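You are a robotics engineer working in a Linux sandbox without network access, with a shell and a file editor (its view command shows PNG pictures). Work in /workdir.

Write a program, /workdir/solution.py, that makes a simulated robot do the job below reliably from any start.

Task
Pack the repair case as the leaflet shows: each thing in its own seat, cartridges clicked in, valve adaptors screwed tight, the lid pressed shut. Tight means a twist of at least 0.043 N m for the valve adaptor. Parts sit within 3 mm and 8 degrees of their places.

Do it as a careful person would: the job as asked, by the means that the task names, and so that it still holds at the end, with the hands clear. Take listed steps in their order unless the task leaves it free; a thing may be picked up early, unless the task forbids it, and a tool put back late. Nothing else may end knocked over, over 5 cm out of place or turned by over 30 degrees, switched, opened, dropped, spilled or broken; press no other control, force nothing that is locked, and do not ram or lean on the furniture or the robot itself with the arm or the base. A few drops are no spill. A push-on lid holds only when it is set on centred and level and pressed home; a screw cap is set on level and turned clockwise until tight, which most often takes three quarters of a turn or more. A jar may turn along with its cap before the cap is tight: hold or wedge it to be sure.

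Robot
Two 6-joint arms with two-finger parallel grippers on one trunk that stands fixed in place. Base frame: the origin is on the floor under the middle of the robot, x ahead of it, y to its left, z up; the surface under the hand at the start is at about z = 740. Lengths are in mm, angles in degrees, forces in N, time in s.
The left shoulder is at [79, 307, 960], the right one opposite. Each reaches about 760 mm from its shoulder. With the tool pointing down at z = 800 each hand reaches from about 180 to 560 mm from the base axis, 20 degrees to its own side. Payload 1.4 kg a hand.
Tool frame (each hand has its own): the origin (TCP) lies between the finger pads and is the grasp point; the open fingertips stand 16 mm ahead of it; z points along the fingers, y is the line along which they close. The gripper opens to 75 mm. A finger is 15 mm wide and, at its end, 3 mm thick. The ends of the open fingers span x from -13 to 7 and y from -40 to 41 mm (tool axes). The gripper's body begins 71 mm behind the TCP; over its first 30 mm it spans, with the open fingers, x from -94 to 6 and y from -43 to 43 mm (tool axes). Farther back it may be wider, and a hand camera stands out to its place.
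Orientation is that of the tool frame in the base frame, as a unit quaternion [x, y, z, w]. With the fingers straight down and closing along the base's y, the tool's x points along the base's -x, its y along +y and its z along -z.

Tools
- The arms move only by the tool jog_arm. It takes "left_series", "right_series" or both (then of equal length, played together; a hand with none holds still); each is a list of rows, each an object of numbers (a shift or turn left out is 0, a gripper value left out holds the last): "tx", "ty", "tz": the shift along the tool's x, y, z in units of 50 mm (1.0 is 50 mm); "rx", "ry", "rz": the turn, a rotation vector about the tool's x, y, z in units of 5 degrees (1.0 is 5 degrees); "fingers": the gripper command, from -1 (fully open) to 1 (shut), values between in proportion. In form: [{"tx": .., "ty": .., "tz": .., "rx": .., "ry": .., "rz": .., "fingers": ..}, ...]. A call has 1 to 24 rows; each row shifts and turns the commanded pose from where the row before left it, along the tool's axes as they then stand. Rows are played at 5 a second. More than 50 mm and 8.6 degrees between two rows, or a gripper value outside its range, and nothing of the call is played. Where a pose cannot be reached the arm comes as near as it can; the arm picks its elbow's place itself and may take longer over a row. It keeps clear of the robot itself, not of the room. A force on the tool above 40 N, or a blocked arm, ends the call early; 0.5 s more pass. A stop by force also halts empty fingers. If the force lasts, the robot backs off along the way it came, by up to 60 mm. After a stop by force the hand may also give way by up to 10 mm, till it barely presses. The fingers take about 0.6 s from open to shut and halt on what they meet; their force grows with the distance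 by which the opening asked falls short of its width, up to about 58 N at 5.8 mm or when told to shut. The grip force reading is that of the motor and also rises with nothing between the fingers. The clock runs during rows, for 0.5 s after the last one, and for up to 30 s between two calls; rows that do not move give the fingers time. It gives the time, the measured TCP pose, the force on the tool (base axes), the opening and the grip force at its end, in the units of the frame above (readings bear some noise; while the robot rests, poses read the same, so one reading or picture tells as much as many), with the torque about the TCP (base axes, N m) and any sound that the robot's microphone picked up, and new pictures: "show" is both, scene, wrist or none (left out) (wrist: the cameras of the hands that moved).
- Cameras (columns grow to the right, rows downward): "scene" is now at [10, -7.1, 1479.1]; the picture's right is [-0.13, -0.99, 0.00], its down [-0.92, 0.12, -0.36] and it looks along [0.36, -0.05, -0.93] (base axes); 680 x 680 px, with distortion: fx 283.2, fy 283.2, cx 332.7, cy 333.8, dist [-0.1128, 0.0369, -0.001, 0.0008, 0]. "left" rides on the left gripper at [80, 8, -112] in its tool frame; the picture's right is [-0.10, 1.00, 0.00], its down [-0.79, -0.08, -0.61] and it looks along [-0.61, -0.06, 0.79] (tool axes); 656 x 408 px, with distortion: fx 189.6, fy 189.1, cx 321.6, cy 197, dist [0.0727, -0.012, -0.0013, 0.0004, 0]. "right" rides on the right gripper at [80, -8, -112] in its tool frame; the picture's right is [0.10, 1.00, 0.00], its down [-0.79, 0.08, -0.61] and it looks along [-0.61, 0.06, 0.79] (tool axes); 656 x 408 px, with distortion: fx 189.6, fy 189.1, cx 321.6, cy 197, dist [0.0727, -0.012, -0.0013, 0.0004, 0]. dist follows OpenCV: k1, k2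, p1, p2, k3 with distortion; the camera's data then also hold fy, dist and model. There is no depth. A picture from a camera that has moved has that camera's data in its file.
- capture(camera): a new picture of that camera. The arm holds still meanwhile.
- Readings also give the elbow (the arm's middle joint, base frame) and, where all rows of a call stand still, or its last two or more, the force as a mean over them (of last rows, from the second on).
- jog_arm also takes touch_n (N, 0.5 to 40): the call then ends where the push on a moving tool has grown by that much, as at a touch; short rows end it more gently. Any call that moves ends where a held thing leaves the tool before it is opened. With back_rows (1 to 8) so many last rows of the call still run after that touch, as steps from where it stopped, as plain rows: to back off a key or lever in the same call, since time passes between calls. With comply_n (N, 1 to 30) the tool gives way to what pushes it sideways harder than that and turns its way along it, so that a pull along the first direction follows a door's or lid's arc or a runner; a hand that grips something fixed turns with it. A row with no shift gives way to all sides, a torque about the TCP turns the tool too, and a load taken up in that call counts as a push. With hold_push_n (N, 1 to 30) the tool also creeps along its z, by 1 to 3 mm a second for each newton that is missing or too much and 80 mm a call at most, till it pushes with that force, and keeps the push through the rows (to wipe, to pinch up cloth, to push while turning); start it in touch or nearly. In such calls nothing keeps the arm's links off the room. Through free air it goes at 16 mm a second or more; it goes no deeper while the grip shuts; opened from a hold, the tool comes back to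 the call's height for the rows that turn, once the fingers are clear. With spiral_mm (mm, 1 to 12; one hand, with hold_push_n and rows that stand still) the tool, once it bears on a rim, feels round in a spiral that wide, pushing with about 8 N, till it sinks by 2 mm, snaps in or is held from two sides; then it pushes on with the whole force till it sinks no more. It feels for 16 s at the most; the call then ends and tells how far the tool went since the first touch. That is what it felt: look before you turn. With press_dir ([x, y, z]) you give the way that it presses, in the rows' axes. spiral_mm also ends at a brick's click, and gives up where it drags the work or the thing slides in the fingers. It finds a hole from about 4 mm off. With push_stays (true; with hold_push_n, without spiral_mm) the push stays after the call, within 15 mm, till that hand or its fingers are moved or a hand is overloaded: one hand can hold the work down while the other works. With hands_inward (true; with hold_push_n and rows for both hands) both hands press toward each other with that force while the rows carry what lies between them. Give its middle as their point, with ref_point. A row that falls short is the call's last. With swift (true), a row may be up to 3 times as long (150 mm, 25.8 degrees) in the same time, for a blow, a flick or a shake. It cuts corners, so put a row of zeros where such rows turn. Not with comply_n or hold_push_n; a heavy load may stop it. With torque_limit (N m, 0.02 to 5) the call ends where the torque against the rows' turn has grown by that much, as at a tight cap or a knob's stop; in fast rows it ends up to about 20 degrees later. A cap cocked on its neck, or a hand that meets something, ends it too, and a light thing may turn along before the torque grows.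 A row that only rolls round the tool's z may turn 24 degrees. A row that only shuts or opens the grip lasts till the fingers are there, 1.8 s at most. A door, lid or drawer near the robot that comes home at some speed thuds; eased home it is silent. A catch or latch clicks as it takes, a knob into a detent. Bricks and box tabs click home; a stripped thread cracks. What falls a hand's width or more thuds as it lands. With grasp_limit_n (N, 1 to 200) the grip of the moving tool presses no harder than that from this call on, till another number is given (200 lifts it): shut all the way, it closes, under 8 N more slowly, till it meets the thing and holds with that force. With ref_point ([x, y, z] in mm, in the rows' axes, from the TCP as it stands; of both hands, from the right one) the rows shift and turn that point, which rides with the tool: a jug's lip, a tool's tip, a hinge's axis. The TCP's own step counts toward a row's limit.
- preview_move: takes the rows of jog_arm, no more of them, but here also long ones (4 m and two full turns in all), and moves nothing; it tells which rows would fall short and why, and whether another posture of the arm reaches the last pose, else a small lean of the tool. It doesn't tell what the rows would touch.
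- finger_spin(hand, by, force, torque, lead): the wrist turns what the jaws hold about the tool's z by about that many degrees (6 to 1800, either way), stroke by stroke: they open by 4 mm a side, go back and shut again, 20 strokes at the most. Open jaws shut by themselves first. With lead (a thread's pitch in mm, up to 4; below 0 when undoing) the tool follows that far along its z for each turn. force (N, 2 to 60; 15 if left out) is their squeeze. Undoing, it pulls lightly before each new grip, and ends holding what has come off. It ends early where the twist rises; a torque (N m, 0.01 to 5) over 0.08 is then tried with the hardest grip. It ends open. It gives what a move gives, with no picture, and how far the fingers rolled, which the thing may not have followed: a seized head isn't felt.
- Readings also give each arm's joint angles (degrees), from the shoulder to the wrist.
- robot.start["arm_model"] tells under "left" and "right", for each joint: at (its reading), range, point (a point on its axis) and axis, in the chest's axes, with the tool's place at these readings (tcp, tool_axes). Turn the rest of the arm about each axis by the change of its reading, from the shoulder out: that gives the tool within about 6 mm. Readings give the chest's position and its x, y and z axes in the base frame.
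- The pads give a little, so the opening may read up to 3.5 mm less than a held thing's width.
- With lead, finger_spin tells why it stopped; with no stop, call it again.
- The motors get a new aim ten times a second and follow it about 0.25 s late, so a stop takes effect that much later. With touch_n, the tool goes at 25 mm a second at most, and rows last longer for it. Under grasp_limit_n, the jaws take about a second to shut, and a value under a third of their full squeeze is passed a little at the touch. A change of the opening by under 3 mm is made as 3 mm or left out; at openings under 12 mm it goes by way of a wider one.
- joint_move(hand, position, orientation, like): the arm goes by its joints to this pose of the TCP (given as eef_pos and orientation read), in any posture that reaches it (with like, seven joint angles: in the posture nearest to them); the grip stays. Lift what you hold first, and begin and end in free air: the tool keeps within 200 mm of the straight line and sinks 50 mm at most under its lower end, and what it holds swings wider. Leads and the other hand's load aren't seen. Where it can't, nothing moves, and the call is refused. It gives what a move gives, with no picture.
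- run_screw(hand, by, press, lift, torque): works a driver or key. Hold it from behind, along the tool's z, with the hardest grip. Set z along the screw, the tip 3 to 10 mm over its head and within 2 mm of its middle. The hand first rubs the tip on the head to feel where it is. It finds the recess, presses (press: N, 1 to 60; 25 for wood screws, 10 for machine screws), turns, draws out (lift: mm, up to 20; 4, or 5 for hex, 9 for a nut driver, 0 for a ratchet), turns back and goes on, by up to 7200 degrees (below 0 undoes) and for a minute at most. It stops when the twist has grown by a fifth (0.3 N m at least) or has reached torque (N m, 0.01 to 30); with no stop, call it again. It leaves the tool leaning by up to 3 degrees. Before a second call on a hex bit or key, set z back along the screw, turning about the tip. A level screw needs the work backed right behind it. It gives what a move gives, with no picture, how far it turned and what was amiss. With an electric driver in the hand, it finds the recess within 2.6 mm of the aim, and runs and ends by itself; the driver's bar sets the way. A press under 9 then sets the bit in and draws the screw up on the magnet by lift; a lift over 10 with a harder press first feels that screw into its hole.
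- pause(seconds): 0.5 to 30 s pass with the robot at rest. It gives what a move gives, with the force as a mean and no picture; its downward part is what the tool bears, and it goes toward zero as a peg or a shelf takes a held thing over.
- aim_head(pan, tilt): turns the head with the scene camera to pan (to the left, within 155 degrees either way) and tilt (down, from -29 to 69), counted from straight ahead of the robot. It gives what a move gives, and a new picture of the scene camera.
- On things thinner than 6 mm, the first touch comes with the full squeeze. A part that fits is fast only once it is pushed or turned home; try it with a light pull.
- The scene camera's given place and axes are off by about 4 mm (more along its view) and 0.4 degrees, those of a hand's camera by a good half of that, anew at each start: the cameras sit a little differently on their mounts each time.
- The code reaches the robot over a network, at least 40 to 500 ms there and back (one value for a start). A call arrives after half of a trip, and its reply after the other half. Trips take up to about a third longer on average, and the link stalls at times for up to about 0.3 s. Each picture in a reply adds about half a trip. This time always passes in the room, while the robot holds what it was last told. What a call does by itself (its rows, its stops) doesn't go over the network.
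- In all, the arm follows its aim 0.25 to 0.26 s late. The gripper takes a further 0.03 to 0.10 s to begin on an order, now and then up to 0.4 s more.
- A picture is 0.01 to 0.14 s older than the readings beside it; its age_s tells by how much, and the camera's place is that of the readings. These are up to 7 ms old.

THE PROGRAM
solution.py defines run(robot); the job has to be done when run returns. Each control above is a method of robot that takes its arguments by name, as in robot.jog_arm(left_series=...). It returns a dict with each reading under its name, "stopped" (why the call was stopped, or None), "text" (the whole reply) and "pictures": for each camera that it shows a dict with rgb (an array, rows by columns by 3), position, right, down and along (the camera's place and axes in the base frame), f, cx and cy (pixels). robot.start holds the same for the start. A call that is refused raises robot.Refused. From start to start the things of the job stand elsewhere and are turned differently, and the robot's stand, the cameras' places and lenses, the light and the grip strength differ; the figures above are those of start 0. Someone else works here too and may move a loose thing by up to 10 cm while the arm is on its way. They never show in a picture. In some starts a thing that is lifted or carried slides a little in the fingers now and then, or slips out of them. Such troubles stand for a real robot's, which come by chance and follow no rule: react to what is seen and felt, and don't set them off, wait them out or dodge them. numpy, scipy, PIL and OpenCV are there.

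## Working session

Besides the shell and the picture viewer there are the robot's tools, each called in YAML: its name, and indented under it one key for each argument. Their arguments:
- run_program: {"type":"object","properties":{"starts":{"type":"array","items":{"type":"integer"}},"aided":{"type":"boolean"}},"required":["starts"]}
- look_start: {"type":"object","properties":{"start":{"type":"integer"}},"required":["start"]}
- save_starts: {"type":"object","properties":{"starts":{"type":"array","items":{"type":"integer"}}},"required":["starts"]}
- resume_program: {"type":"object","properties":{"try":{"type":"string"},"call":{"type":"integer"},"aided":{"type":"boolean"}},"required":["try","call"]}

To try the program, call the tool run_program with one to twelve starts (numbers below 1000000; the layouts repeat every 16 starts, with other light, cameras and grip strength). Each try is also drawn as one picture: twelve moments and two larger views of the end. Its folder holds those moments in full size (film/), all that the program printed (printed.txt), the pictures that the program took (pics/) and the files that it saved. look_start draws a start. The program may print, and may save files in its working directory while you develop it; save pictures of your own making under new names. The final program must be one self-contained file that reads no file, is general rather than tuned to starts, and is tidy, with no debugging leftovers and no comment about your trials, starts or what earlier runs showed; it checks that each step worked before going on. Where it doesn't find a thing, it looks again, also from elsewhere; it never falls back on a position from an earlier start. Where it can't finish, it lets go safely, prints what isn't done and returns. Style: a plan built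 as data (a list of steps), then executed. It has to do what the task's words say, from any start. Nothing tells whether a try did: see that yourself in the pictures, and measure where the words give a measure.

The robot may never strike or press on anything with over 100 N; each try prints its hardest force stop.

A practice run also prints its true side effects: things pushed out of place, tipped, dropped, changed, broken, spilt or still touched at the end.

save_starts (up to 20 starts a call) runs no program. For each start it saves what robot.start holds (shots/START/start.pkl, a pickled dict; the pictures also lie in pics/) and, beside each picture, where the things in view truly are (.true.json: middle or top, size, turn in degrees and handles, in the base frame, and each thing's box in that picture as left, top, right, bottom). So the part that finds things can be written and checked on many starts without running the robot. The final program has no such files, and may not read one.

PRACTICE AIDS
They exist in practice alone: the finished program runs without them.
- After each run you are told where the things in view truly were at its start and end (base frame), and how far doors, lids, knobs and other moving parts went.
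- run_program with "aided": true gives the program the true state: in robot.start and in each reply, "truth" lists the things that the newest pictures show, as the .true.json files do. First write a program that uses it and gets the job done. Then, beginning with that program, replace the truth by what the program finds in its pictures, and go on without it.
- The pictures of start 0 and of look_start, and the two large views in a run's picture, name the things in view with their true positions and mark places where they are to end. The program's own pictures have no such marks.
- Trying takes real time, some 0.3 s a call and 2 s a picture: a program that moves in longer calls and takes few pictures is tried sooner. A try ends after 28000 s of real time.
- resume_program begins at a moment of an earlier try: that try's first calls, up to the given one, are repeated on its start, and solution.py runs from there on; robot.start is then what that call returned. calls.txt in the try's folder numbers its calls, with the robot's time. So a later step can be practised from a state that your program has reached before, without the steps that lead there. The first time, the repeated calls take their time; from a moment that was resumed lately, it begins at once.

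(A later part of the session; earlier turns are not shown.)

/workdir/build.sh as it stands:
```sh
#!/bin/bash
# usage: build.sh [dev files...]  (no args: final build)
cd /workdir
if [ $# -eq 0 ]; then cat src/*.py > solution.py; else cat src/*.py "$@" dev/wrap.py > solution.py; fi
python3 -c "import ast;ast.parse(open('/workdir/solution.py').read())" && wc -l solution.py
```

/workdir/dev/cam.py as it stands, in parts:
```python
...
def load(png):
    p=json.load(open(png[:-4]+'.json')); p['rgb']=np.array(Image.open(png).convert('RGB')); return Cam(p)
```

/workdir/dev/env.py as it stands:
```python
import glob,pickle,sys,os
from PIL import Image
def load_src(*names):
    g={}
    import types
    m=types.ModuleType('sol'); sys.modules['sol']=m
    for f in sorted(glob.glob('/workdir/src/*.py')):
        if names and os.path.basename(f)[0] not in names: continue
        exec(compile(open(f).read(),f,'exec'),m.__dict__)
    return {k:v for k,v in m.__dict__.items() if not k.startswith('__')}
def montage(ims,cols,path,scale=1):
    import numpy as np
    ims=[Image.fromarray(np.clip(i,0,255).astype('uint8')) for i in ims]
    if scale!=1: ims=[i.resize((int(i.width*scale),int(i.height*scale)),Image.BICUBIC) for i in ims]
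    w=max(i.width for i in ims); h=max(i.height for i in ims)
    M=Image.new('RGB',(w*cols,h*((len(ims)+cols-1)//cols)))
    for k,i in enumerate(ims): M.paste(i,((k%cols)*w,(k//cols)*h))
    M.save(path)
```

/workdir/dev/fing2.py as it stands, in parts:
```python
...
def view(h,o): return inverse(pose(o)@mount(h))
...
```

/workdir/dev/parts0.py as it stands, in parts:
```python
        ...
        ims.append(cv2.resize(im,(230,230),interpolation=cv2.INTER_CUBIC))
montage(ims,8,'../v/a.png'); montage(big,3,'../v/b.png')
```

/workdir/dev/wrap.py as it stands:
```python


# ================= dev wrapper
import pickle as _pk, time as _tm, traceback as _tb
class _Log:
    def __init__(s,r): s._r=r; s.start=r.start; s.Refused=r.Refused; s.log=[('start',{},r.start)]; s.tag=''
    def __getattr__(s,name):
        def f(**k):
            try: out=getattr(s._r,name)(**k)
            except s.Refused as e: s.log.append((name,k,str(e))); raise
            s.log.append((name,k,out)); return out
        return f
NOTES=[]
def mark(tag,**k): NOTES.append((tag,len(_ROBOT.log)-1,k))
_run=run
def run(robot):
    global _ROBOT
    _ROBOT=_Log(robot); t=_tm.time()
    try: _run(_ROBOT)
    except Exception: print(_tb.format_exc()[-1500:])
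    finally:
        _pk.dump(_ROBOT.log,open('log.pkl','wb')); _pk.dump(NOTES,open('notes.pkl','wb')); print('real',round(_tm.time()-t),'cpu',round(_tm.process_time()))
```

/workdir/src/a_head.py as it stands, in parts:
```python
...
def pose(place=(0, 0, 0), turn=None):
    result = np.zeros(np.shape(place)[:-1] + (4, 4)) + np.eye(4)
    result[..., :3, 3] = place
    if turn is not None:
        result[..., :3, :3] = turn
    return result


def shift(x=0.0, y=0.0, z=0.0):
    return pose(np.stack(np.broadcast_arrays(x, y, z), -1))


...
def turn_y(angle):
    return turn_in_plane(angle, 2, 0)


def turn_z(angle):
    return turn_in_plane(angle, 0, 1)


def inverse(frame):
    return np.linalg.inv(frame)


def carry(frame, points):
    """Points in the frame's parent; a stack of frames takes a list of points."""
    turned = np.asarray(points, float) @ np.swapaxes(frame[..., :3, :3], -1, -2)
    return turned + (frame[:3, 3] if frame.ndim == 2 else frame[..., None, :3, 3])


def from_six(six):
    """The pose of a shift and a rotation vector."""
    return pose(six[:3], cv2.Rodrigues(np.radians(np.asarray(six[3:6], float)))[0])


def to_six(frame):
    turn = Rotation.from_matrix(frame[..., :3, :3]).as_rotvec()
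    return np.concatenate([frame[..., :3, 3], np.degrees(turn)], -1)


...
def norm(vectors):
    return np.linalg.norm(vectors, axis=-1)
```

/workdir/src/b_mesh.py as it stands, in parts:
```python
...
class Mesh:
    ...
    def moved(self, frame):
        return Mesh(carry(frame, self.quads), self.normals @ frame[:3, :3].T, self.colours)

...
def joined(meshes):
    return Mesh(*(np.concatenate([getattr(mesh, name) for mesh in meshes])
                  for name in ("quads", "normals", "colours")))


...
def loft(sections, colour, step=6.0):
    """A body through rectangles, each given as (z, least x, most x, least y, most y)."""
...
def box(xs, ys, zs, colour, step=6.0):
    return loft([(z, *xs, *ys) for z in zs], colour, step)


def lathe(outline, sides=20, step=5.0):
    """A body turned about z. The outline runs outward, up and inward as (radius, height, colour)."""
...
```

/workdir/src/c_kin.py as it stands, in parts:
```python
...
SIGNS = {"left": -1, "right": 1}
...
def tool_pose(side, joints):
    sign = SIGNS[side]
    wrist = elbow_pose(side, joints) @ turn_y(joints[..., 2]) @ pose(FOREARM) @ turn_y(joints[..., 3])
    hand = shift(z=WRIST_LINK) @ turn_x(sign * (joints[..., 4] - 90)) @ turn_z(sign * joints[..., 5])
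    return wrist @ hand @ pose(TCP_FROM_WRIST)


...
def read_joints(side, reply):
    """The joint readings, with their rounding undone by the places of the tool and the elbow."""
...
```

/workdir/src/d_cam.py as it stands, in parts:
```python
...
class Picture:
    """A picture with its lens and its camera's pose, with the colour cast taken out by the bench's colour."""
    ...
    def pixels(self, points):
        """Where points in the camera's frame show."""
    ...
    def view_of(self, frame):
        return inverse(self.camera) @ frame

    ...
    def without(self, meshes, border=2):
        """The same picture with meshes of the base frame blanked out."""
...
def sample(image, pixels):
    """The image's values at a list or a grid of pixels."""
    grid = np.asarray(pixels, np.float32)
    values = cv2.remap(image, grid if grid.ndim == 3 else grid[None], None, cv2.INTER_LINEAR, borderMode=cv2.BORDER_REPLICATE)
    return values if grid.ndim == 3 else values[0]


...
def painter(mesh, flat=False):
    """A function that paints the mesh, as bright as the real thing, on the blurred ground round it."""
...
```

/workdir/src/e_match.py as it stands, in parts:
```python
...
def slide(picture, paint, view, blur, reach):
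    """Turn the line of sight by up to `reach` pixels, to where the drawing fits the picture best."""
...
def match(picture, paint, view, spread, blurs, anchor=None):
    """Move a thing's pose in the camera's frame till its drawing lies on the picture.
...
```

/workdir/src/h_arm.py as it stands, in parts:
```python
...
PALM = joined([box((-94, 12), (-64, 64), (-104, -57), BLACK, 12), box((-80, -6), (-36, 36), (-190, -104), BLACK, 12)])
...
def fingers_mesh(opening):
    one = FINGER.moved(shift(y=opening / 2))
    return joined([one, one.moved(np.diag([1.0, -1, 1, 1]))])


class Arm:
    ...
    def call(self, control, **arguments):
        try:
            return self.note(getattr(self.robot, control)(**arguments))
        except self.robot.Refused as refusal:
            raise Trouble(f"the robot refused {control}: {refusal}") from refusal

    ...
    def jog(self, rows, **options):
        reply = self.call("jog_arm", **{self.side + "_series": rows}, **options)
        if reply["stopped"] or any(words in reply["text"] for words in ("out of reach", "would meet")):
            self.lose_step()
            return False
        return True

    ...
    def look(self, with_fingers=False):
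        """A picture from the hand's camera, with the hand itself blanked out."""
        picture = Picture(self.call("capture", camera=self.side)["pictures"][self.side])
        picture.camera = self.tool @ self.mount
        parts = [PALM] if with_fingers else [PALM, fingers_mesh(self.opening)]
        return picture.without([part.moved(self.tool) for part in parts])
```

```bash
cd /workdir && python3 - <<'E'
p='/workdir/src/h_arm.py'; s=open(p).read()
s=s.replace('''        picture = Picture(self.call("capture", camera=self.side)["pictures"][self.side])
''','''        self.jog([{"tx": 0.0}], show="wrist")
        picture = Picture(self.reply["pictures"][self.side])
''')
open(p,'w').write(s)
E
./build.sh dev/y2.py
```

```text
893 solution.py
```

run_program:
  starts: [0]
  aided: true

```text
start 0: the program ran to its end; ended at 428 s after 149 calls; force stops 0; side effects: none; picture: runs/013_start0/film.png
truly, at the start (base frame, mm): repair case middle [453.0, -204.0, 751.0], turned -90.0 degrees; tyre lever middle [526.0, 114.0, 746.0], turned 87.0 degrees; tyre lever middle [338.0, 217.0, 746.0], turned 47.0 degrees; tyre lever middle [638.0, 188.0, 746.0], turned -160.0 degrees; rim tape middle [595.0, 21.0, 748.0], turned -33.0 degrees; patch tin middle [436.0, 14.0, 749.0], turned -72.0 degrees; round spoke key middle [589.0, 93.0, 746.0], turned 84.0 degrees; brake pad middle [421.0, 160.0, 747.0], turned -96.0 degrees; brake pad middle [354.0, 31.0, 747.0], turned 178.0 degrees; glue pot middle [307.0, -202.0, 755.0], turned -69.0 degrees; marking chalk middle [517.0, 265.0, 755.0], turned -29.0 degrees; inflator head middle [311.0, -53.0, 755.0], turned 30.0 degrees; lamp cell middle [610.0, -92.0, 755.0], turned -157.0 degrees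; lamp cell middle [301.0, -1.0, 755.0], turned -160.0 degrees; gas cartridge middle [371.0, -470.0, 751.0], turned 134.0 degrees; gas cartridge middle [411.0, -623.0, 751.0], turned -11.0 degrees
truly, at the end (base frame, mm): repair case middle [453.0, -204.0, 751.0], turned -90.0 degrees; tyre lever middle [526.0, 114.0, 746.0], turned 87.0 degrees; tyre lever middle [338.0, 217.0, 746.0], turned 47.0 degrees; tyre lever middle [686.0, 146.0, 746.0], turned -169.0 degrees; rim tape middle [595.0, 21.0, 748.0], turned -33.0 degrees; patch tin middle [436.0, 14.0, 749.0], turned -72.0 degrees; round spoke key middle [589.0, 93.0, 746.0], turned 84.0 degrees; brake pad middle [421.0, 160.0, 747.0], turned -96.0 degrees; brake pad middle [354.0, 31.0, 747.0], turned 178.0 degrees; glue pot middle [307.0, -202.0, 755.0], turned -69.0 degrees; marking chalk middle [517.0, 265.0, 755.0], turned -29.0 degrees; inflator head middle [311.0, -53.0, 755.0], turned 30.0 degrees; lamp cell middle [610.0, -92.0, 755.0], turned -157.0 degrees; lamp cell middle [301.0, -1.0, 755.0], turned -160.0 degrees; gas cartridge middle [371.0, -470.0, 751.0], turned 134.0 degrees; gas cartridge middle [411.0, -623.0, 751.0], turned -11.0 degrees
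left mount [0.3 2.6 0.5]
0.88 0.91 0.91 0.9 0.91 0.84 0.9 left off [ 0.5  1.2 -1.  -2.4  0.2  0.9] rms 0.73 case [ 7.5  7.8 -0.7]
right mount [2.3 0.4 5.5]
0.88 0.89 0.83 0.89 0.85 0.83 0.76 right off [-3.4  1.2 -0.7  2.9 -1.4 -0.5] rms 0.83 case [16.  -5.3 -2.3]
no route
no route
real 284 cpu 11
```

```bash
cd /workdir/dev && cat > cal1.py <<'E'
from env import *
globals().update(load_src())
np.set_printoptions(linewidth=200,suppress=True,precision=1)
d=sys.argv[1]
L=pickle.load(open(d+'/log.pkl','rb')); N=pickle.load(open(d+'/notes.pkl','rb'))
T=[x[2] for x in L if x[0]=='aim_head'][0]['truth']; c=[t for t in T if 'case' in t['name']][0]; print(c)
true=shift(c['centre'][0],c['centre'][1],740)@turn_z(c['yaw'])
S=[(k['side'],k['angles'],k['view']) for t,i,k in N if t=='cal']
st=L[0][2]; M={s:inverse(tool_pose(s,read_joints(s,st)))@Picture(st['pictures'][s]).camera for s in SIGNS}
for s in SIGNS:
    SS=[x for x in S if x[0]==s]
    def miss(v):
        place=true@shift(v[12],v[13],v[15])@turn_z(v[14])
        return np.array([to_six(inverse(place)@tool_pose(s,a+v[:6])@M[s]@from_six(v[6:12])@w) for _,a,w in SS])
    for name,sp in (('free case',[10,10,3,.01]),('true case',[.4,.4,.3,.01]),('true case,z',[.4,.4,.3,10])):
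        sd=np.array([2.5]*6+[2,2,4,.25,.25,.25]+sp)
        v=least_squares(lambda v:np.r_[(miss(v)/[1.4,1.4,1.4,.35,.35,.35]).ravel(),v/sd],np.zeros(16)).x
        print(s,name,v[:6],v[6:12],v[12:],'rms',miss(v).std(0).round(2))
    print(np.c_[np.array([a for _,a,_ in SS]),miss(v)])
E
python3 cal1.py ../runs/013_start0
```

```text
{'name': 'repair case', 'centre': [453.0, -204.0, 751.0], 'size': [288.0, 174.0, 22.0], 'yaw': -90.0, 'tilt': 0, 'foot_top_z': [740.0, 762.0]}
left free case [ 0.5  1.4 -0.7 -2.8  0.2  0.8] [-0.3  4.3 -2.8 -0.1  0.2  0.2] [ 6.2  6.7 -0.7 -0. ] rms [0.9 0.9 0.9 0.2 0.1 0.2]
left true case [ 0.6  0.6  1.3 -3.8  0.2  1. ] [-0.8  6.2 -7.1 -0.1  0.2  0.2] [ 0.4  0.4 -0.5  0. ] rms [1.5 1.2 1.3 0.2 0.2 0.2]
left true case,z [ 0.6  0.2  1.  -3.1  0.2  1. ] [-0.7  6.5 -7.7 -0.1  0.2  0.2] [ 0.3  0.4 -0.6  5.1] rms [1.4 1.  1.7 0.2 0.2 0.2]
[[ 53.   56.3  48.4  55.6  92.8   7.7  -0.    2.1   1.1  -0.3  -0.2   0. ]
 [ 42.6  18.9 120.6  16.   66.2  98.5   0.2  -1.   -2.5  -0.2   0.3  -0.3]
 [ 55.8  20.8 111.5  27.1 103.  -84.6  -1.9   0.2  -1.   -0.4   0.1   0.1]
 [ 41.   47.6  70.5  38.4  65.6  96.6   1.3   0.5  -0.6   0.1   0.2  -0.2]
 [ 64.7  67.2  31.5  66.1 119.7 -81.    1.8   1.6   2.8  -0.6  -0.1   0.1]
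 [ 40.6  51.4  63.5  43.   70.2 -86.4  -0.2   0.1  -1.   -0.4   0.2  -0.4]
 [ 57.8  51.2  59.8  48.   99.9  99.    2.7   1.1   1.3  -0.1  -0.    0. ]]
right free case [-1.   1.  -0.7  3.  -1.3 -0.3] [ 2.2 -0.6  8.2  0.1  0.1 -0. ] [-0.4 -8.5 -0.1  0. ] rms [1.7 0.9 0.5 0.2 0.3 0.3]
right true case [-1.3  1.6 -2.1  3.5 -1.3 -0.5] [ 1.7 -2.  10.7  0.1  0.1  0. ] [ 0.2 -0.8 -0.1 -0. ] rms [2.4 1.6 1.5 0.2 0.4 0.3]
right true case,z [-1.2  1.6 -2.   3.4 -1.3 -0.5] [ 1.7 -2.2 11.1  0.1  0.1  0. ] [ 0.2 -0.8 -0.1 -1.2] rms [2.3 1.6 1.6 0.2 0.4 0.3]
[[  11.6   22.5   98.6   54.5   89.3   -3.3    4.2   -1.6   -0.7   -0.    -0.1   -0.1]
 [  -1.1   -5.1  166.7  -10.3   67.5   98.3    0.6    0.2    1.6    0.    -0.2    0. ]
 [  33.6   60.5   42.4   74.4  115.8  -88.7    0.6   -2.8   -2.     0.2    0.8   -0.3]
 [  37.1   -2.2  157.9    2.2  120.5  -81.    -4.2   -0.8    1.8   -0.3    0.1   -0.5]
 [  32.7   58.9   44.6   73.   111.1   89.2   -0.2   -1.7   -0.9    0.4    0.4    0.3]
 [  -2.3    1.6  137.4   12.9   70.9  -85.9   -0.1    1.     2.     0.5   -0.4   -0. ]
 [  -9.5   34.3   71.8   75.4   72.1 -103.2    1.    -4.1   -1.8    0.3   -0.1    0.4]]
```

```bash
cd /workdir/dev && cat armfit3.py; sed -n 1,12p armfit2.py
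```

```text
from armfit import *
np.set_printoptions(precision=2,suppress=True,linewidth=190)
D=pickle.load(open('fit2.pkl','rb')); L=pickle.load(open('../runs/005_start7/log.pkl','rb'))
seq=[(t,r,c) for t,r,c in L]; vi=[i for i,(t,r,c) in enumerate(seq) if t=='view']
def links(h,q):
    sg=1 if h=='right' else -1
    T=shift(*kin.BASE[h])@turn_z(sg*q[0]); F=[T]
    T=T@shift(20)@turn_y(q[1]); F.append(T)
    T=T@shift(0,0,264)@turn_y(q[2]); F.append(T)
    T=T@shift(-60,0,245)@turn_y(q[3]); F.append(T)
    T=T@shift(0,0,74)@turn_x(sg*(q[4]-90)); F.append(T)
    T=T@turn_z(sg*q[5]); F.append(T)
    return F,T@shift(44,0,166.3)
def data(h):
    S=[]
    for (a,v,s,I,gv,r),i in zip(D,vi):
        if a!=h: continue
        q=joints(h,r); qp=joints(h,seq[i-1][1]); p0=FK(h,qp); p1=FK(h,q)
        b=between(p0,p1,.93); qb=kin.ik(h,b[:3,3],b[:3,:3]); dr=np.sign(q-qb) if qb is not None else 0*q
        S.append(dict(q=q,gv=gv,v=v,I=I,dr=dr,tq=torques(h,q),r=r))
    M=[inverse(FK(h,s['q']))@s['gv'] for s in S]; M=M[0]@from_six(np.mean([to_six(inverse(M[0])@m) for m in M],0))
    return S,M
def fit(h,terms,show=False):
    S,M=data(h)
    sizes=dict(off=6,mount=6,case=3,tq=6,sgn=6,dr=6,lin=6,sin=6,cos=6,geo=36,base=6,sin2=6,cos2=6)
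    sd=dict(off=[3]*6,mount=[3]*3+[.4]*3,case=[.4,.4,.3],tq=[.5]*3+[2]*3,sgn=[1]*6,dr=[1]*6,lin=[2]*6,sin=[2]*6,cos=[2]*6,sin2=[1]*6,cos2=[1]*6,geo=[1,1,1,.4,.4,.4]*6,base=[4,4,4,1,1,1])
    def res(x,raw=False):
        P={k:np.zeros(n) for k,n in sizes.items()}; i=0
        for k in terms: P[k]=x[i:i+sizes[k]]; i+=sizes[k]
        C=shift(*P['case'][:2])@CASE@turn_z(P['case'][2]); out=[]; sg=1 if h=='right' else -1
        G=[from_six(g) for g in P['geo'].reshape(6,6)] if 'geo' in terms else [np.eye(4)]*6
        for s in S:
            q=s['q']; a=np.radians(q)
            q=q+P['off']+P['tq']*s['tq']+P['sgn']*np.tanh(s['tq']/.05)+P['dr']*s['dr']+P['lin']*a+P['sin']*np.sin(a)+P['cos']*np.cos(a)+P['sin2']*np.sin(2*a)+P['cos2']*np.cos(2*a)
            T=shift(*kin.BASE[h])@from_six(P['base'])@G[0]@turn_z(sg*q[0])@shift(20)@G[1]@turn_y(q[1])@shift(0,0,264)@G[2]@turn_y(q[2])@shift(-60,0,245)@G[3]@turn_y(q[3])@shift(0,0,74)@G[4]@turn_x(sg*(q[4]-90))@G[5]@turn_z(sg*q[5])@shift(44,0,166.3)
            cam=T@M@from_six(P['mount']); true=C@inverse(s['v']); e=true@inverse(cam); tcp=T[:3,3]
            out.append(np.r_[carry(e,tcp)-tcp,to_six(e)[3:]])
        out=np.array(out)
        if raw: return out,P
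        return np.r_[(out/[.5,.5,.5,.15,.15,.15]).ravel(),x/np.concatenate([sd[k] for k in terms])]
    s=least_squares(res,np.zeros(sum(sizes[k] for k in terms)),loss='soft_l1',max_nfev=12)
    o,P=res(s.x,True); print(h,'+'.join(terms[3:]),'rms',o.std(0))
    if show:
        for k in terms: print('   ',k,P[k])
    return o
if __name__=='__main__':
  B=['off','mount','case']
  for h in('right','left'):
    for T in([],['tq'],['tq','sgn'],['tq','dr'],['tq','sin','cos'],['tq','base'],['tq','geo']): fit(h,B+T)
from armfit import *
np.set_printoptions(precision=2,suppress=True,linewidth=170)
D=pickle.load(open('fit2.pkl','rb')); L=pickle.load(open('../runs/005_start7/log.pkl','rb')); cmds=[c for t,r,c in L if t=='view']
for h in('right','left'):
    S=[(joints(h,r),gv,v,I,r,c[h]) for (a,v,s,I,gv,r),c in zip(D,cmds) if a==h and s>.7]
    M=[inverse(FK(h,q))@g for q,g,*_ in S]; M=M[0]@from_six(np.mean([to_six(inverse(M[0])@m) for m in M],0))
    print(h,len(S),'mount',M[:3,3],'sd cam',np.median([np.sqrt(np.diag(np.linalg.inv(I))) for _,_,_,I,_,_ in S],0))
    # per-view joint error with free mount
    def dq(x):
        out=[]
        for q,g,v,*_ in S:
            T=shift(*x[6:8])@CASE@turn_z(x[8])@inverse(v)@inverse(M@from_six(x[:6])); d=np.zeros(6)
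```

```bash
cd /workdir/dev && sed -n 1,25p armfit.py; sed -i 's/for T in(\[\],\[.tq.\].*: fit(h,B+T)/for T in([],["tq"],["tq","sgn"],["tq","sin","cos"],["tq","base"]): fit(h,B+T,True)/' armfit3.py; timeout 500 python3 armfit3.py 2>&1 | grep -v "^    case" | tail -60
```

```text
from casefit import *
import kin
from scipy.optimize import least_squares
CASE=shift(326,82,740)@turn_z(-88)
def FK(h,q): p,R=kin.fk(h,q); return pose(p,R)
def joints(h,r):
    R=Rotation.from_quat(r[h+'_orientation']).as_matrix()
    return np.delete(r[h+'_joint angles'],2)
def torques(h,q):
    def U(q):
        p,R,F=kin.fk(h,q,True)
        return 9.81e-3*(1.3*(F[0][2]+F[1][2])/2+1.0*(F[1][2]+F[2][2])/2+.45*(F[2][2]*.5+F[3][2]*.5)+.4*F[3][2]+.7*(F[3]+R@[0,0,70])[2]+.08*(p+R@[80,0,-112])[2])
    return np.array([-(U(q+np.eye(6)[i]*.01)-U(q-np.eye(6)[i]*.01))/np.radians(.02) for i in range(6)])
def fit_simple(h,D):
    # D: (q,given,viewtrue)
    M=[inverse(FK(h,q))@g for q,g,_ in D]; M=from_six(np.mean([to_six(inverse(M[0])@m) for m in M],0)); M=inverse(FK(h,D[0][0]))@D[0][1]@M
    T=[torques(h,q) for q,_,_ in D]
    def cam(x,q,t): return FK(h,q+x[:6]+x[6:12]*t)@M@from_six(x[12:18])
    def res(x):
        r=[to_six(inverse(CASE)@cam(x,q,t)@v)/[2,2,2,.7,.7,.7] for (q,g,v),t in zip(D,T)]
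        return np.r_[np.ravel(r),x[:6]/3,x[6:12]/.5,x[12:15]/2,x[15:]/.3]
    s=least_squares(res,np.zeros(18),loss='soft_l1')
    print(h,s.x.round(2),np.median(np.abs(s.fun[:-18].reshape(-1,6)),0)*[2,2,2,.7,.7,.7])
    return lambda q: cam(s.x,q,torques(h,q))
if __name__=='__main__':
right  rms [1.41 1.34 1.13 0.24 0.33 0.4 ]
    off [-1.11  0.56 -0.12  1.35 -1.13 -1.31]
    mount [ 0.66 -1.43 -3.04  0.34 -0.07 -0.11]
right tq rms [1.3  1.26 1.06 0.22 0.29 0.39]
    off [-1.26 -0.1  -0.3   1.67 -1.06 -1.29]
    mount [ 0.82 -3.16 -1.26  0.15 -0.04 -0.09]
    tq [ 0.    0.04  0.01  0.61  1.75 -0.82]
right tq+sgn rms [1.36 1.23 1.08 0.22 0.28 0.39]
    off [-1.19 -0.05 -0.39  1.65 -1.06 -1.2 ]
    mount [ 0.83 -3.01 -1.16  0.12 -0.06 -0.11]
    tq [ 0.    0.04  0.04  0.61  1.17 -0.03]
    sgn [-0.   -0.01 -0.04  0.03  0.11 -0.16]
right tq+sin+cos rms [1.17 1.16 0.97 0.2  0.32 0.29]
    off [ 0.17  0.02  0.17  1.38 -0.47 -1.24]
    mount [ 0.83 -2.57 -2.34  0.38  0.04 -0.04]
    tq [-0.    0.02 -0.1   1.35  4.8  -3.39]
    sin [-1.28  0.42 -0.02  0.6  -0.59 -0.31]
    cos [-0.48  0.14 -0.25 -0.85 -1.55 -0.2 ]
right tq+base rms [1.15 0.95 1.16 0.21 0.25 0.34]
    off [-0.67 -0.63  0.16  2.21 -1.52 -1.1 ]
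    mount [ 0.55 -0.79 -3.28  0.2  -0.03 -0.08]
    tq [-0.    0.06 -0.11  0.49  0.78 -0.88]
    base [ 3.73  0.24 -5.65 -0.34 -0.42 -0.09]
left  rms [1.21 1.06 0.73 0.31 0.29 0.2 ]
    off [-0.21 -0.65  2.14  1.52  0.97  4.98]
    mount [-2.45  0.88  2.53  0.12 -0.16 -0.09]
left tq rms [3.36 3.1  2.13 0.46 0.32 0.22]
    off [-1.07  1.46 -0.24  1.93  1.16  2.71]
    mount [-0.82  0.58  0.55  0.38 -0.04 -1.06]
    tq [-0.   -0.05 -0.05  0.41 -0.01 -0.02]
left tq+sgn rms [4.25 3.5  1.84 0.54 0.43 0.21]
    off [-1.07  0.76 -0.09  1.49  0.99  2.11]
    mount [-0.52  0.41  0.28  0.5   0.08 -1.1 ]
    tq [-0.   -0.07  0.01  0.03  0.02 -0.01]
    sgn [ 0.    0.76 -0.09  0.15 -0.   -0.24]
left tq+sin+cos rms [3.1  2.73 2.22 0.51 0.29 0.27]
    off [-0.64  0.7  -0.34  1.24  0.6   2.6 ]
    mount [-0.87  0.54  0.51  0.34 -0.24 -0.97]
    tq [-0.    0.05 -0.1   0.27 -0.05 -0.01]
    sin [-0.7  -0.51 -0.43  0.78  0.66 -0.14]
    cos [-0.19  0.73 -0.29  0.91 -0.4   0.61]
left tq+base rms [3.22 3.03 1.77 0.5  0.38 0.22]
    off [-0.59  1.17 -0.21  1.88  0.92  2.78]
    mount [-0.89  0.61  0.55  0.38 -0.1  -1.01]
    tq [ 0.   -0.08 -0.01  0.31 -0.09 -0.02]
    base [ 0.77 -0.53  0.13  0.45  0.23  0.58]
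```

```bash
cd /workdir/dev && cat > pv.py <<'E'
from env import *
globals().update(load_src())
np.set_printoptions(linewidth=200,suppress=True,precision=1)
def views(d,tag='part'):
    L=pickle.load(open(d+'/log.pkl','rb')); N=pickle.load(open(d+'/notes.pkl','rb')); out=[]
    for t,i,k in N:
        if t!=tag: continue
        r=L[i][2]; P=Picture(r['pictures'][k['side']]); P.camera=k['camera']
        P=P.without([PALM.moved(k['tool']),fingers_mesh(r[k['side']+'_width']).moved(k['tool'])])
        tt=[x for x in r['truth'] if x['name']==k['t']['name']]
        if not tt: continue
        t=min(tt,key=lambda x:norm(np.subtract(x['centre'],k['t']['centre'])))
        out.append((t,P,k))
    return out
def crop(P,c,size,im=None,out=200):
    s=carry(inverse(P.camera),c); u,v=P.pixels(s); k=size*190/s[2]*.5
    g=np.linspace(-k,k,out); return sample(P.rgb if im is None else im,np.stack(np.meshgrid(u+g,v+g),-1))
if __name__=='__main__':
    V=views(sys.argv[1]); print([t['name'] for t,_,_ in V])
    montage([crop(P,np.array(t['centre']),max(t['size'])*1.1+45) for t,P,k in V],9,'../v/a.png')
E
python3 pv.py ../runs/013_start0
```

```text
['tyre lever', 'tyre lever', 'tyre lever', 'tyre lever', 'tyre lever', 'tyre lever', 'tyre lever', 'tyre lever', 'rim tape', 'rim tape', 'rim tape', 'patch tin', 'patch tin', 'patch tin', 'round spoke key', 'round spoke key', 'brake pad', 'brake pad', 'brake pad', 'brake pad', 'brake pad', 'brake pad', 'marking chalk', 'marking chalk', 'marking chalk', 'glue pot', 'glue pot', 'glue pot', 'inflator head', 'inflator head', 'inflator head', 'lamp cell', 'lamp cell', 'lamp cell', 'lamp cell', 'lamp cell', 'lamp cell', 'gas cartridge', 'gas cartridge', 'gas cartridge', 'gas cartridge']
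```

View /workdir/v/a.png

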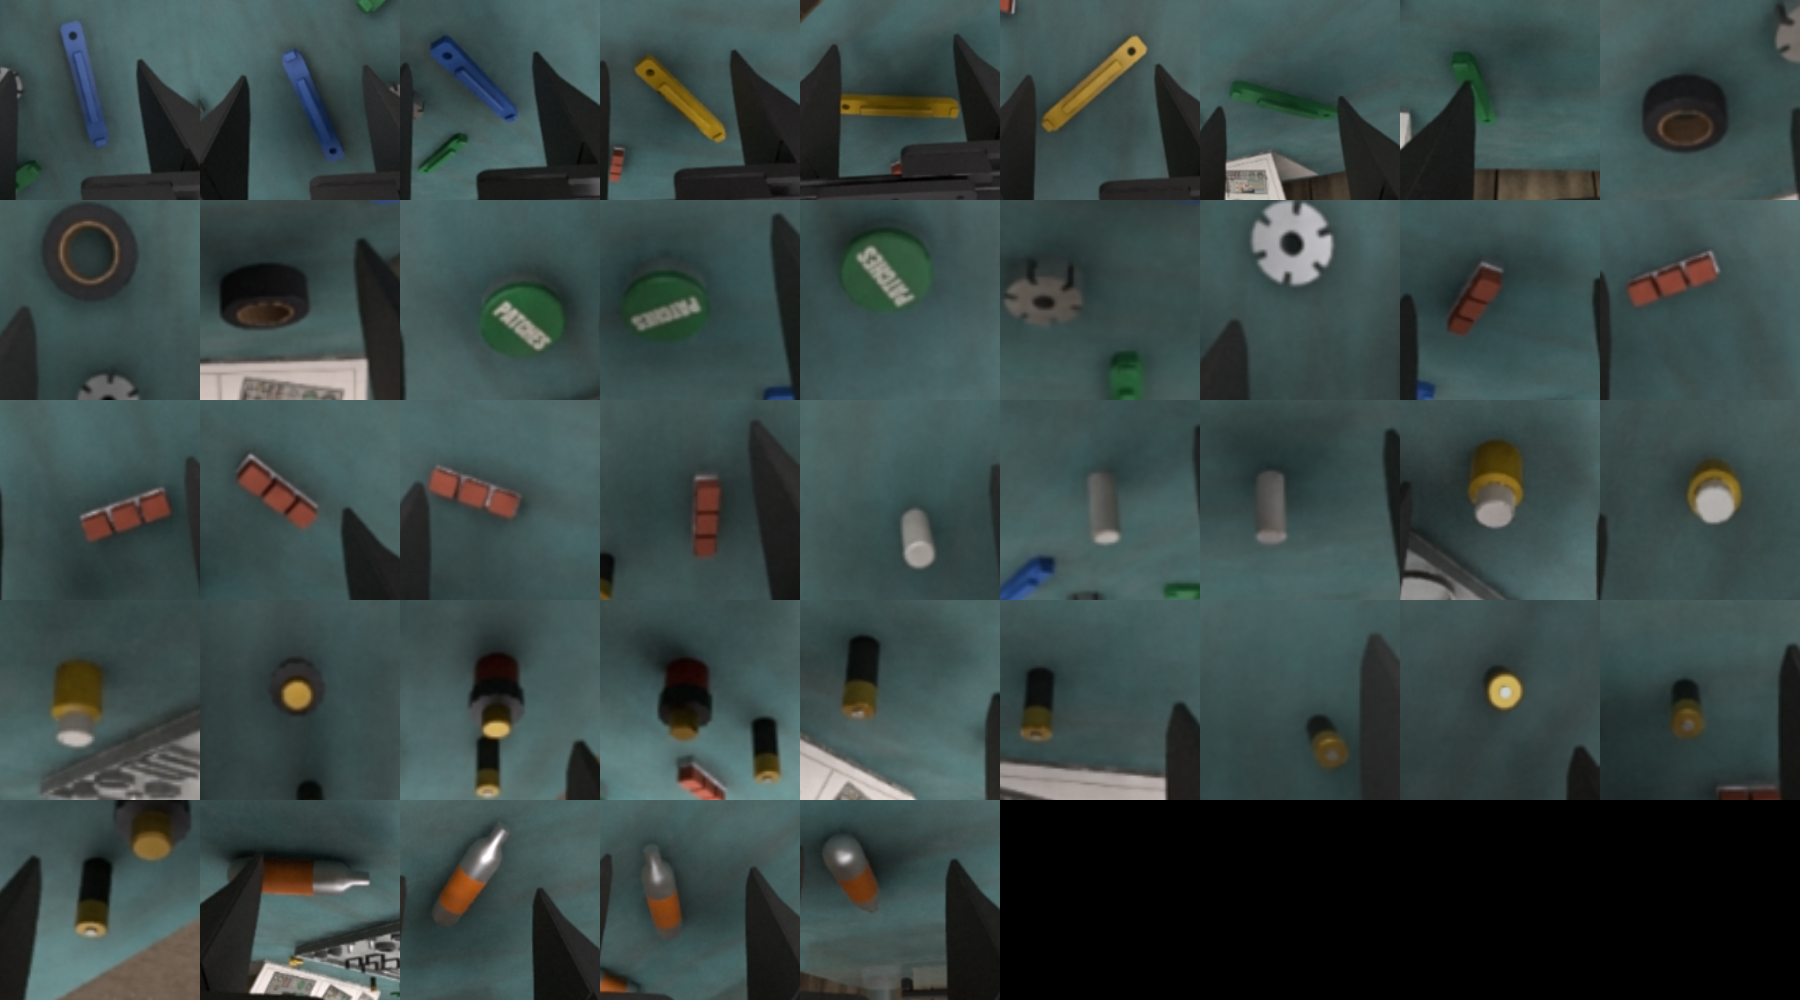

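```bash
cd /workdir && cat > dev/pfit.py <<'E'
from pv import *
ALONG_X=turn_y(90)
def bar(sections,colour): return loft([(x,-top,0,-h,h) for x,h,top in sections],colour).moved(ALONG_X)
def lever(p,c):
    t,r0,r1,rw,rt,hx,hw,hole,hr=p
    return joined([bar([(-52,5.5,t),(-49.5,8,t),(hole-hr,8,t)],c[0]),bar([(hole+hr,8,t),(49.5,8,t),(52,5.5,t)],c[0]),
      box((hole-hr,hole+hr),(hr,8),(0,t),c[0]),box((hole-hr,hole+hr),(-8,-hr),(0,t),c[0]),box((hole-hr,hole+hr),(-hr,hr),(0,t-2),c[1]),
      box((r0,r1),(-rw,rw),(t,rt),c[0]),box((hx,51.5),(-hw,hw),(t,13),c[0])])
def L(o,c,**k): return lathe([(r,z,c[i]) for r,z,i in o],**k)
def tape(p,c): return L([(p[1],0,0),(p[0],0,0),(p[0],16,0),(p[2],16,1),(p[1],16,2),(p[1],0,3)],c,sides=28)
def tin(p,c): return L([(0,0,0),(p[0],0,0),(p[0],p[1],0),(p[2],p[1],1),(p[2],17,1),(0,17,2)],c,sides=28)
def key(p,c): return L([(p[1],0,0),(p[0],0,0),(p[0],12,0),(p[1],12,1),(p[1],0,2)],c,sides=24)
def pad(p,c):
    h,w,l,g=p; b=(2*l-2*g)/3
    return joined([box((-5.5,5.5),(-21,21),(0,h),c[0])]+[box((-w,w),(y-b/2,y+b/2),(h,15),c[1]) for y in(-b-g,0,b+g)])
def glue(p,c): return L([(0,0,0),(10,0,0),(10,p[0],0),(p[1],p[2],1),(p[1],31,2),(0,31,3)],c)
def chalk(p,c): return L([(0,0,0),(p[0],0,0),(p[0],30,0),(0,30,1)],c,sides=16)
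def head(p,c): return L([(0,0,0),(p[0],0,0),(p[0],p[1],0),(p[2],p[1],1),(p[2],p[3],1),(p[4],p[3],2),(p[4],30,3),(0,30,4)],c)
def cell(p,c): return L([(0,0,0),(6,0,0),(6,p[0],0),(6,p[1],1),(p[2],p[1],2),(p[2],30,3),(0,30,3)],c,sides=16)
def cart(p,c): return L([(0,-44,0),(5.5,-42.5,0),(9.5,-38.5,0),(11,-33,0),(11,p[0],0),(11,p[1],1),(11,p[2],0),(p[3],(p[2]+p[4])/2,0),(p[5],p[4],0),(p[5],44,0),(0,44,0)],c).moved(shift(z=11)@ALONG_X)
def adaptor(p,c): return L([(p[3],p[0]-3,2),(p[3],0,2),(p[1],0,1),(p[1],p[0],0),(p[2],p[0],1),(p[2],20,0),(0,20,1)],c,sides=16).moved(shift(-10,0,7.3)@ALONG_X)
LP=[8,-30,30,4,11,47,5,-43,3]
M=dict(blue=(lever,LP,[(60,95,185),(15,25,50)]),yellow=(lever,LP,[(205,160,35),(50,40,10)]),green=(lever,LP,[(45,125,65),(15,35,20)]),
 tape=(tape,[21,11.65,12.8],[(35,35,35),(55,55,55),(150,110,70),(80,60,40)]),tin=(tin,[18.8,11,19.5],[(130,130,130),(45,110,55),(70,130,80)]),key=(key,[14.7,4.45],[(110,110,110),(150,150,150),(50,50,50)]),
 pad=(pad,[4,4.7,20,1.5],[(170,170,170),(170,80,60)]),glue=(glue,[21,7.5,23],[(170,135,30),(190,150,35),(180,180,180),(205,205,205)]),chalk=(chalk,[6],[(200,200,195),(210,210,205)]),
 head=(head,[8.9,12,10.3,20,5.5],[(110,30,25),(35,35,35),(60,60,60),(140,105,40),(200,155,65)]),cell=(cell,[20,29,2.3],[(35,35,35),(140,110,40),(190,150,65),(190,190,190)]),
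 cart=(cart,[-27,10,16,9,30,4.3],[(140,140,140),(200,100,35)]),adaptor=(adaptor,[11,7.3,3.5,3.2],[(170,135,50),(140,110,40),(60,45,15)]))
NM={'rim tape':'tape','patch tin':'tin','round spoke key':'key','brake pad':'pad','marking chalk':'chalk','glue pot':'glue','inflator head':'head','lamp cell':'cell','gas cartridge':'cart','valve adaptor':'adaptor'}
def collect(dirs):
    V={}
    for d in dirs:
      for t,P,k in views(d):
        T=shift(t['centre'][0],t['centre'][1],740)@turn_z(t['yaw']); best=None
        for n in (['blue','yellow','green'] if 'lever' in t['name'] else [NM[t['name']]]):
          for fl in ((0,180) if n in('blue','yellow','green','adaptor','cart') else (0,)):
            f,p,c=M[n]; pa=painter(f(p,c)); v=slide(P,pa,P.view_of(T@turn_z(fl)),2,40); rz=.01 if n not in('blue','yellow','green','adaptor','cart','pad') else 8
            m=match(P,pa,v,[15,15,4,.1,.1,rz],(2,1.2,.8,.7))
            e=to_six(inverse(T@turn_z(fl))@P.camera@m.view); m.view=P.view_of(T@turn_z(fl)@shift(*e[:3])@turn_z(e[5]*(rz>1)))
            m=match(P,pa,m.view,[15,15,6,.1,.1,rz],(1.2,.8,.7))
            if best is None or m.score>best[0].score: best=m,n,fl
        m,n,fl=best; e=(P.camera@m.view)[:3,3]-T[:3,3]; print(n,fl,round(m.score,2),e,k['side'],end=' | ')
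        if m.score>.5: V.setdefault(n,[]).append([P,m.view])
    return V
if __name__=='__main__':
    V=collect(sys.argv[1:]); pickle.dump({n:[(vars(P),v) for P,v in x] for n,x in V.items()},open('pv.pkl','wb'))
E
cd dev && python3 pfit.py ../runs/013_start0
```

```text
blue 0 0.75 [  7.5 -11.7 -13.3] left | green 0 0.53 [ -6.9 -16.5  21.9] left | blue 0 0.83 [  6.5 -16.   -8.1] left | yellow 0 0.82 [ 12.5 -11.  -11.6] left | yellow 0 0.75 [ 10.8 -15.1  -9.9] left | blue 0 0.75 [-4.7 -0.6 11.7] left | green 0 0.72 [ 10.3 -20.3  -8.8] left | green 0 0.65 [ 14.6 -18.7  -9.7] left | tape 0 0.81 [ 10.8 -19.   -8.6] left | tape 0 0.88 [  2.5 -20.8  -4.5] left | tape 0 0.86 [  7.8 -17.1  -6.1] left | tin 0 0.72 [  2.7 -16.4  -6.6] left | tin 0 0.39 [ 19.8 -15.6   9.7] left | tin 0 0.81 [  0.7 -15.2  -4.8] left | key 0 0.74 [  1.4 -21.6  -4.2] left | key 0 0.73 [  2.  -21.   -2.2] left | pad 0 0.8 [ 17.   -8.3 -12.9] left | pad 0 0.75 [  8.6 -12.  -11.7] left | pad 0 0.75 [  5.8 -15.4 -10.4] left | pad 0 0.74 [  7.3  -6.9 -11.2] left | pad 0 0.78 [  1.3 -13.   -9.3] left | pad 0 0.79 [  3.2 -17.9 -11.2] left | chalk 0 0.93 [ 10.4 -20.8  -9.2] left | chalk 0 0.87 [ 14.  -25.9 -11.6] left | chalk 0 0.88 [ 17.8 -15.2 -10. ] left | glue 0 0.85 [-0.8 -3.6 -5.5] right | glue 0 0.89 [-5.2 -2.6 -8.5] right | glue 0 0.88 [ -2.  -15.7  -4.3] right | head 0 0.86 [ 1.5 -3.8 -7.5] right | head 0 0.78 [ 0.6  3.5 -3. ] right | head 0 0.82 [ 8.6  2.3 -2.7] right | cell 0 0.91 [  5.5 -15.8  -4.6] right | cell 0 0.92 [  8.8 -26.2  -4.5] right | cell 0 0.89 [ 12.5 -18.3  -5.3] right | cell 0 0.94 [ 0.9 -4.2 -7.3] right | cell 0 0.89 [ 4.8 -5.6 -4.6] right | cell 0 0.93 [ 0.6  4.3 -3.3] right | cart 0 0.68 [-18.3 -14.4  -4.9] right | cart 0 0.68 [-15.5 -19.2 -10.2] right | cart 0 0.79 [-16.1 -25.3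 -12.4] right | cart 180 0.73 [-26.5 -24.  -12.6] right | 
```

```bash
cd /workdir/dev && cat > cal2.py <<'E'
from pfit import *
d='../runs/013_start0'
L_=pickle.load(open(d+'/log.pkl','rb')); N=pickle.load(open(d+'/notes.pkl','rb'))
true=shift(453,-204,740)@turn_z(-90)
S=[(k['side'],k['angles'],k['view']) for t,i,k in N if t=='cal']
st=L_[0][2]; M0={s:inverse(tool_pose(s,read_joints(s,st)))@Picture(st['pictures'][s]).camera for s in SIGNS}
if not os.path.exists('cal2.pkl'):
  O=[]
  for t,i,k in N:
    if t!='part': continue
    r=L_[i][2]; P=Picture(r['pictures'][k['side']]); P.camera=k['camera']; P=P.without([PALM.moved(k['tool']),fingers_mesh(75).moved(k['tool'])])
    tt=[x for x in r['truth'] if x['name']==k['t']['name']]
    if not tt or 'lever' in tt[0]['name'] : continue
    t=min(tt,key=lambda x:norm(np.subtract(x['centre'],k['t']['centre']))); T=shift(t['centre'][0],t['centre'][1],740)@turn_z(t['yaw'])
    n=NM[t['name']]; f,p,c=M[n]; pa=painter(f(p,c)); v=slide(P,pa,P.view_of(T),2,40)
    m=match(P,pa,v,[15,15,15,.1,.1,8 if n in('pad','cart') else .01],(2,1.2,.8,.7,.7))
    if m.score>.7: O.append((k['side'],read_joints(k['side'],r),(m.view@shift(z=t['size'][2]/2))[:3,3],T[:3,3]+[0,0,t['size'][2]/2],n))
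  pickle.dump(O,open('cal2.pkl','wb'))
O=pickle.load(open('cal2.pkl','rb'))
def sag(q):
    a=np.radians(q); s2=np.sin(a[1]); s3=np.sin(a[1]+a[2]-.24); s4=np.sin(a[1]+a[2]+a[3])
    t4=.9*s4; t3=4.3*s3+t4; return np.array([0,t3+7*s2,t3,t4,0,0])
for s in SIGNS:
    SS=[x for x in S if x[0]==s]; OO=[x for x in O if x[0]==s]
    for name,use in (('off',[]),('sag',[0]),('base',[1]),('f',[2]),('sag+f',[0,2])):
        def cam(v,a): return shift(*v[15:18])@tool_pose(s,a+v[:6]+sag(a)*np.r_[0,v[12:15],0,0])@M0[s]@from_six(v[6:12])
        def miss(v):
            sc=np.array([1,1,1+v[18]])
            A=np.array([to_six(inverse(true)@cam(v,a)@pose(w[:3,3]*sc,w[:3,:3])) for _,a,w in SS]); B=[]
            for _,a,p,w,n in OO:
                q=carry(inverse(cam(v,a)),w); p=p*sc; B.append([*(p/norm(p)*norm(q)-q)[:2],norm(p)-norm(q)])
            return A,np.array(B)
        sd=np.array([2.5]*6+[2,2,4,.25,.25,.25]+[.3 if 0 in use else 1e-4]*3+[10 if 1 in use else 1e-4]*3+[.05 if 2 in use else 1e-6])
        def res(v):
            v=v*sd; A,B=miss(v); return np.r_[(A/[1.4,1.4,1.4,.35,.35,.35]).ravel(),(B/[1.2,1.2,5]).ravel(),v/sd]
        v=least_squares(res,np.zeros(19),loss='soft_l1').x*sd; A,B=miss(v)
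        print(s,name,v[:6],v[6:12],(v[12:15]*10),v[15:18],round(v[18]*100,1),'case',np.sqrt((A**2).mean(0)),'parts',B.mean(0),B.std(0))
    print([(x[4],round(b[2],1)) for x,b in zip(OO,B.tolist())])
E
python3 cal2.py
```

```text
left off [ 0.5 -0.3  2.3 -3.7  0.3  1.4] [ 0.2  6.6 -5.4 -0.1  0.1  0.1] [ 0.  0. -0.] [-0.  0.  0.] 0.0 case [3.1 2.1 2.6 0.5 0.3 0.3] parts [-0.8 -0.2  5.8] [2.6 2.3 5.1]
left sag [ 0.5 -1.4  1.6 -3.1  0.2  1.4] [ 0.1  5.6 -3.8 -0.1  0.2  0.1] [  1.1   1.2 -12.4] [-0.  0. -0.] 0.0 case [1.9 2.1 1.2 0.6 0.2 0.3] parts [-0.6 -0.3  6.4] [1.9 1.9 5. ]
left base [ 0.2  1.  -0.3 -2.6  0.4  1.1] [-0.4  4.7 -1.9 -0.   0.2  0.1] [ 0.  0. -0.] [-9.5  2.   2.2] 0.0 case [0.7 1.4 2.3 0.3 0.2 0.2] parts [ 0.  -0.4  6.3] [1.  1.1 4.9]
left f [ 0.5 -0.3  2.4 -3.8  0.3  1.4] [ 0.2  6.6 -7.  -0.   0.1  0.1] [ 0.  0. -0.] [-0.  0.  0.] 0.6 case [3.  2.1 2.6 0.5 0.3 0.3] parts [-0.8 -0.2  5.3] [2.6 2.3 5.1]
left sag+f [ 0.5 -2.   2.2 -3.3  0.2  1.4] [  0.1   5.7 -12.1  -0.1   0.2   0.1] [ 1.5  0.4 -9. ] [-0.  0. -0.] 3.1 case [1.7 2.3 1.  0.5 0.2 0.3] parts [-0.6 -0.5  3.7] [1.9 2.  5.1]
[('tape', 13.4), ('tape', 1.7), ('tape', 4.8), ('tin', 0.9), ('tin', -4.3), ('key', 0.0), ('key', -3.5), ('pad', 12.4), ('pad', 5.1), ('pad', 1.1), ('pad', 5.3), ('pad', 0.4), ('pad', 4.9), ('chalk', -0.7), ('chalk', 11.4), ('chalk', 6.5)]
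right off [-1.5  1.3 -2.   3.7 -1.2 -0.8] [ 1.9 -3.8 10.5 -0.   0.1 -0. ] [-0. -0.  0.] [ 0. -0. -0.] 0.0 case [3.6 3.2 1.1 0.3 0.4 0.3] parts [-1.4  1.   9.3] [6.7 4.6 6.6]
right sag [-1.5  2.  -1.9  3.6 -1.3 -0.8] [ 2.2 -3.3  9.2 -0.1  0.1 -0. ] [-0.4 -0.9  0.2] [ 0. -0.  0.] 0.0 case [3.5 2.6 0.7 0.4 0.4 0.3] parts [-1.1  0.9  9.3] [6.8 4.6 6.6]
right base [-0.3  0.6  0.2  2.8 -1.4  0.2] [ 2.7  0.9  4.2  0.  -0.  -0.1] [ 0.  0. -0.] [15.1 -5.4 -2. ] 0.0 case [2.6 1.7 0.9 0.5 0.4 0.3] parts [ 0.8 -0.   7.2] [3.9 1.6 4.4]
right f [-1.5  1.3 -2.   3.7 -1.2 -0.8] [ 2.1 -3.4 -5.9  0.   0.1 -0. ] [-0. -0.  0.] [ 0. -0.  0.] 6.2 case [3.3 3.2 2.1 0.3 0.4 0.3] parts [-1.4  0.9  4. ] [6.9 4.2 6.3]
right sag+f [-1.5  1.9 -1.8  3.8 -1.2 -0.8] [ 2.4 -3.  -8.1 -0.   0.1  0. ] [-0.2 -1.9  0.8] [ 0. -0.  0.] 6.7 case [2.8 2.5 1.8 0.4 0.4 0.3] parts [-1.1  0.9  3.7] [7.  4.2 6.3]
[('glue', 4.5), ('glue', 6.4), ('glue', 1.3), ('head', 7.7), ('head', 9.1), ('head', 10.3), ('cell', 2.0), ('cell', 1.7), ('cell', -10.7), ('cell', 5.5), ('cell', -3.5), ('cell', 11.8), ('cart', 10.9), ('cart', -4.6)]
```

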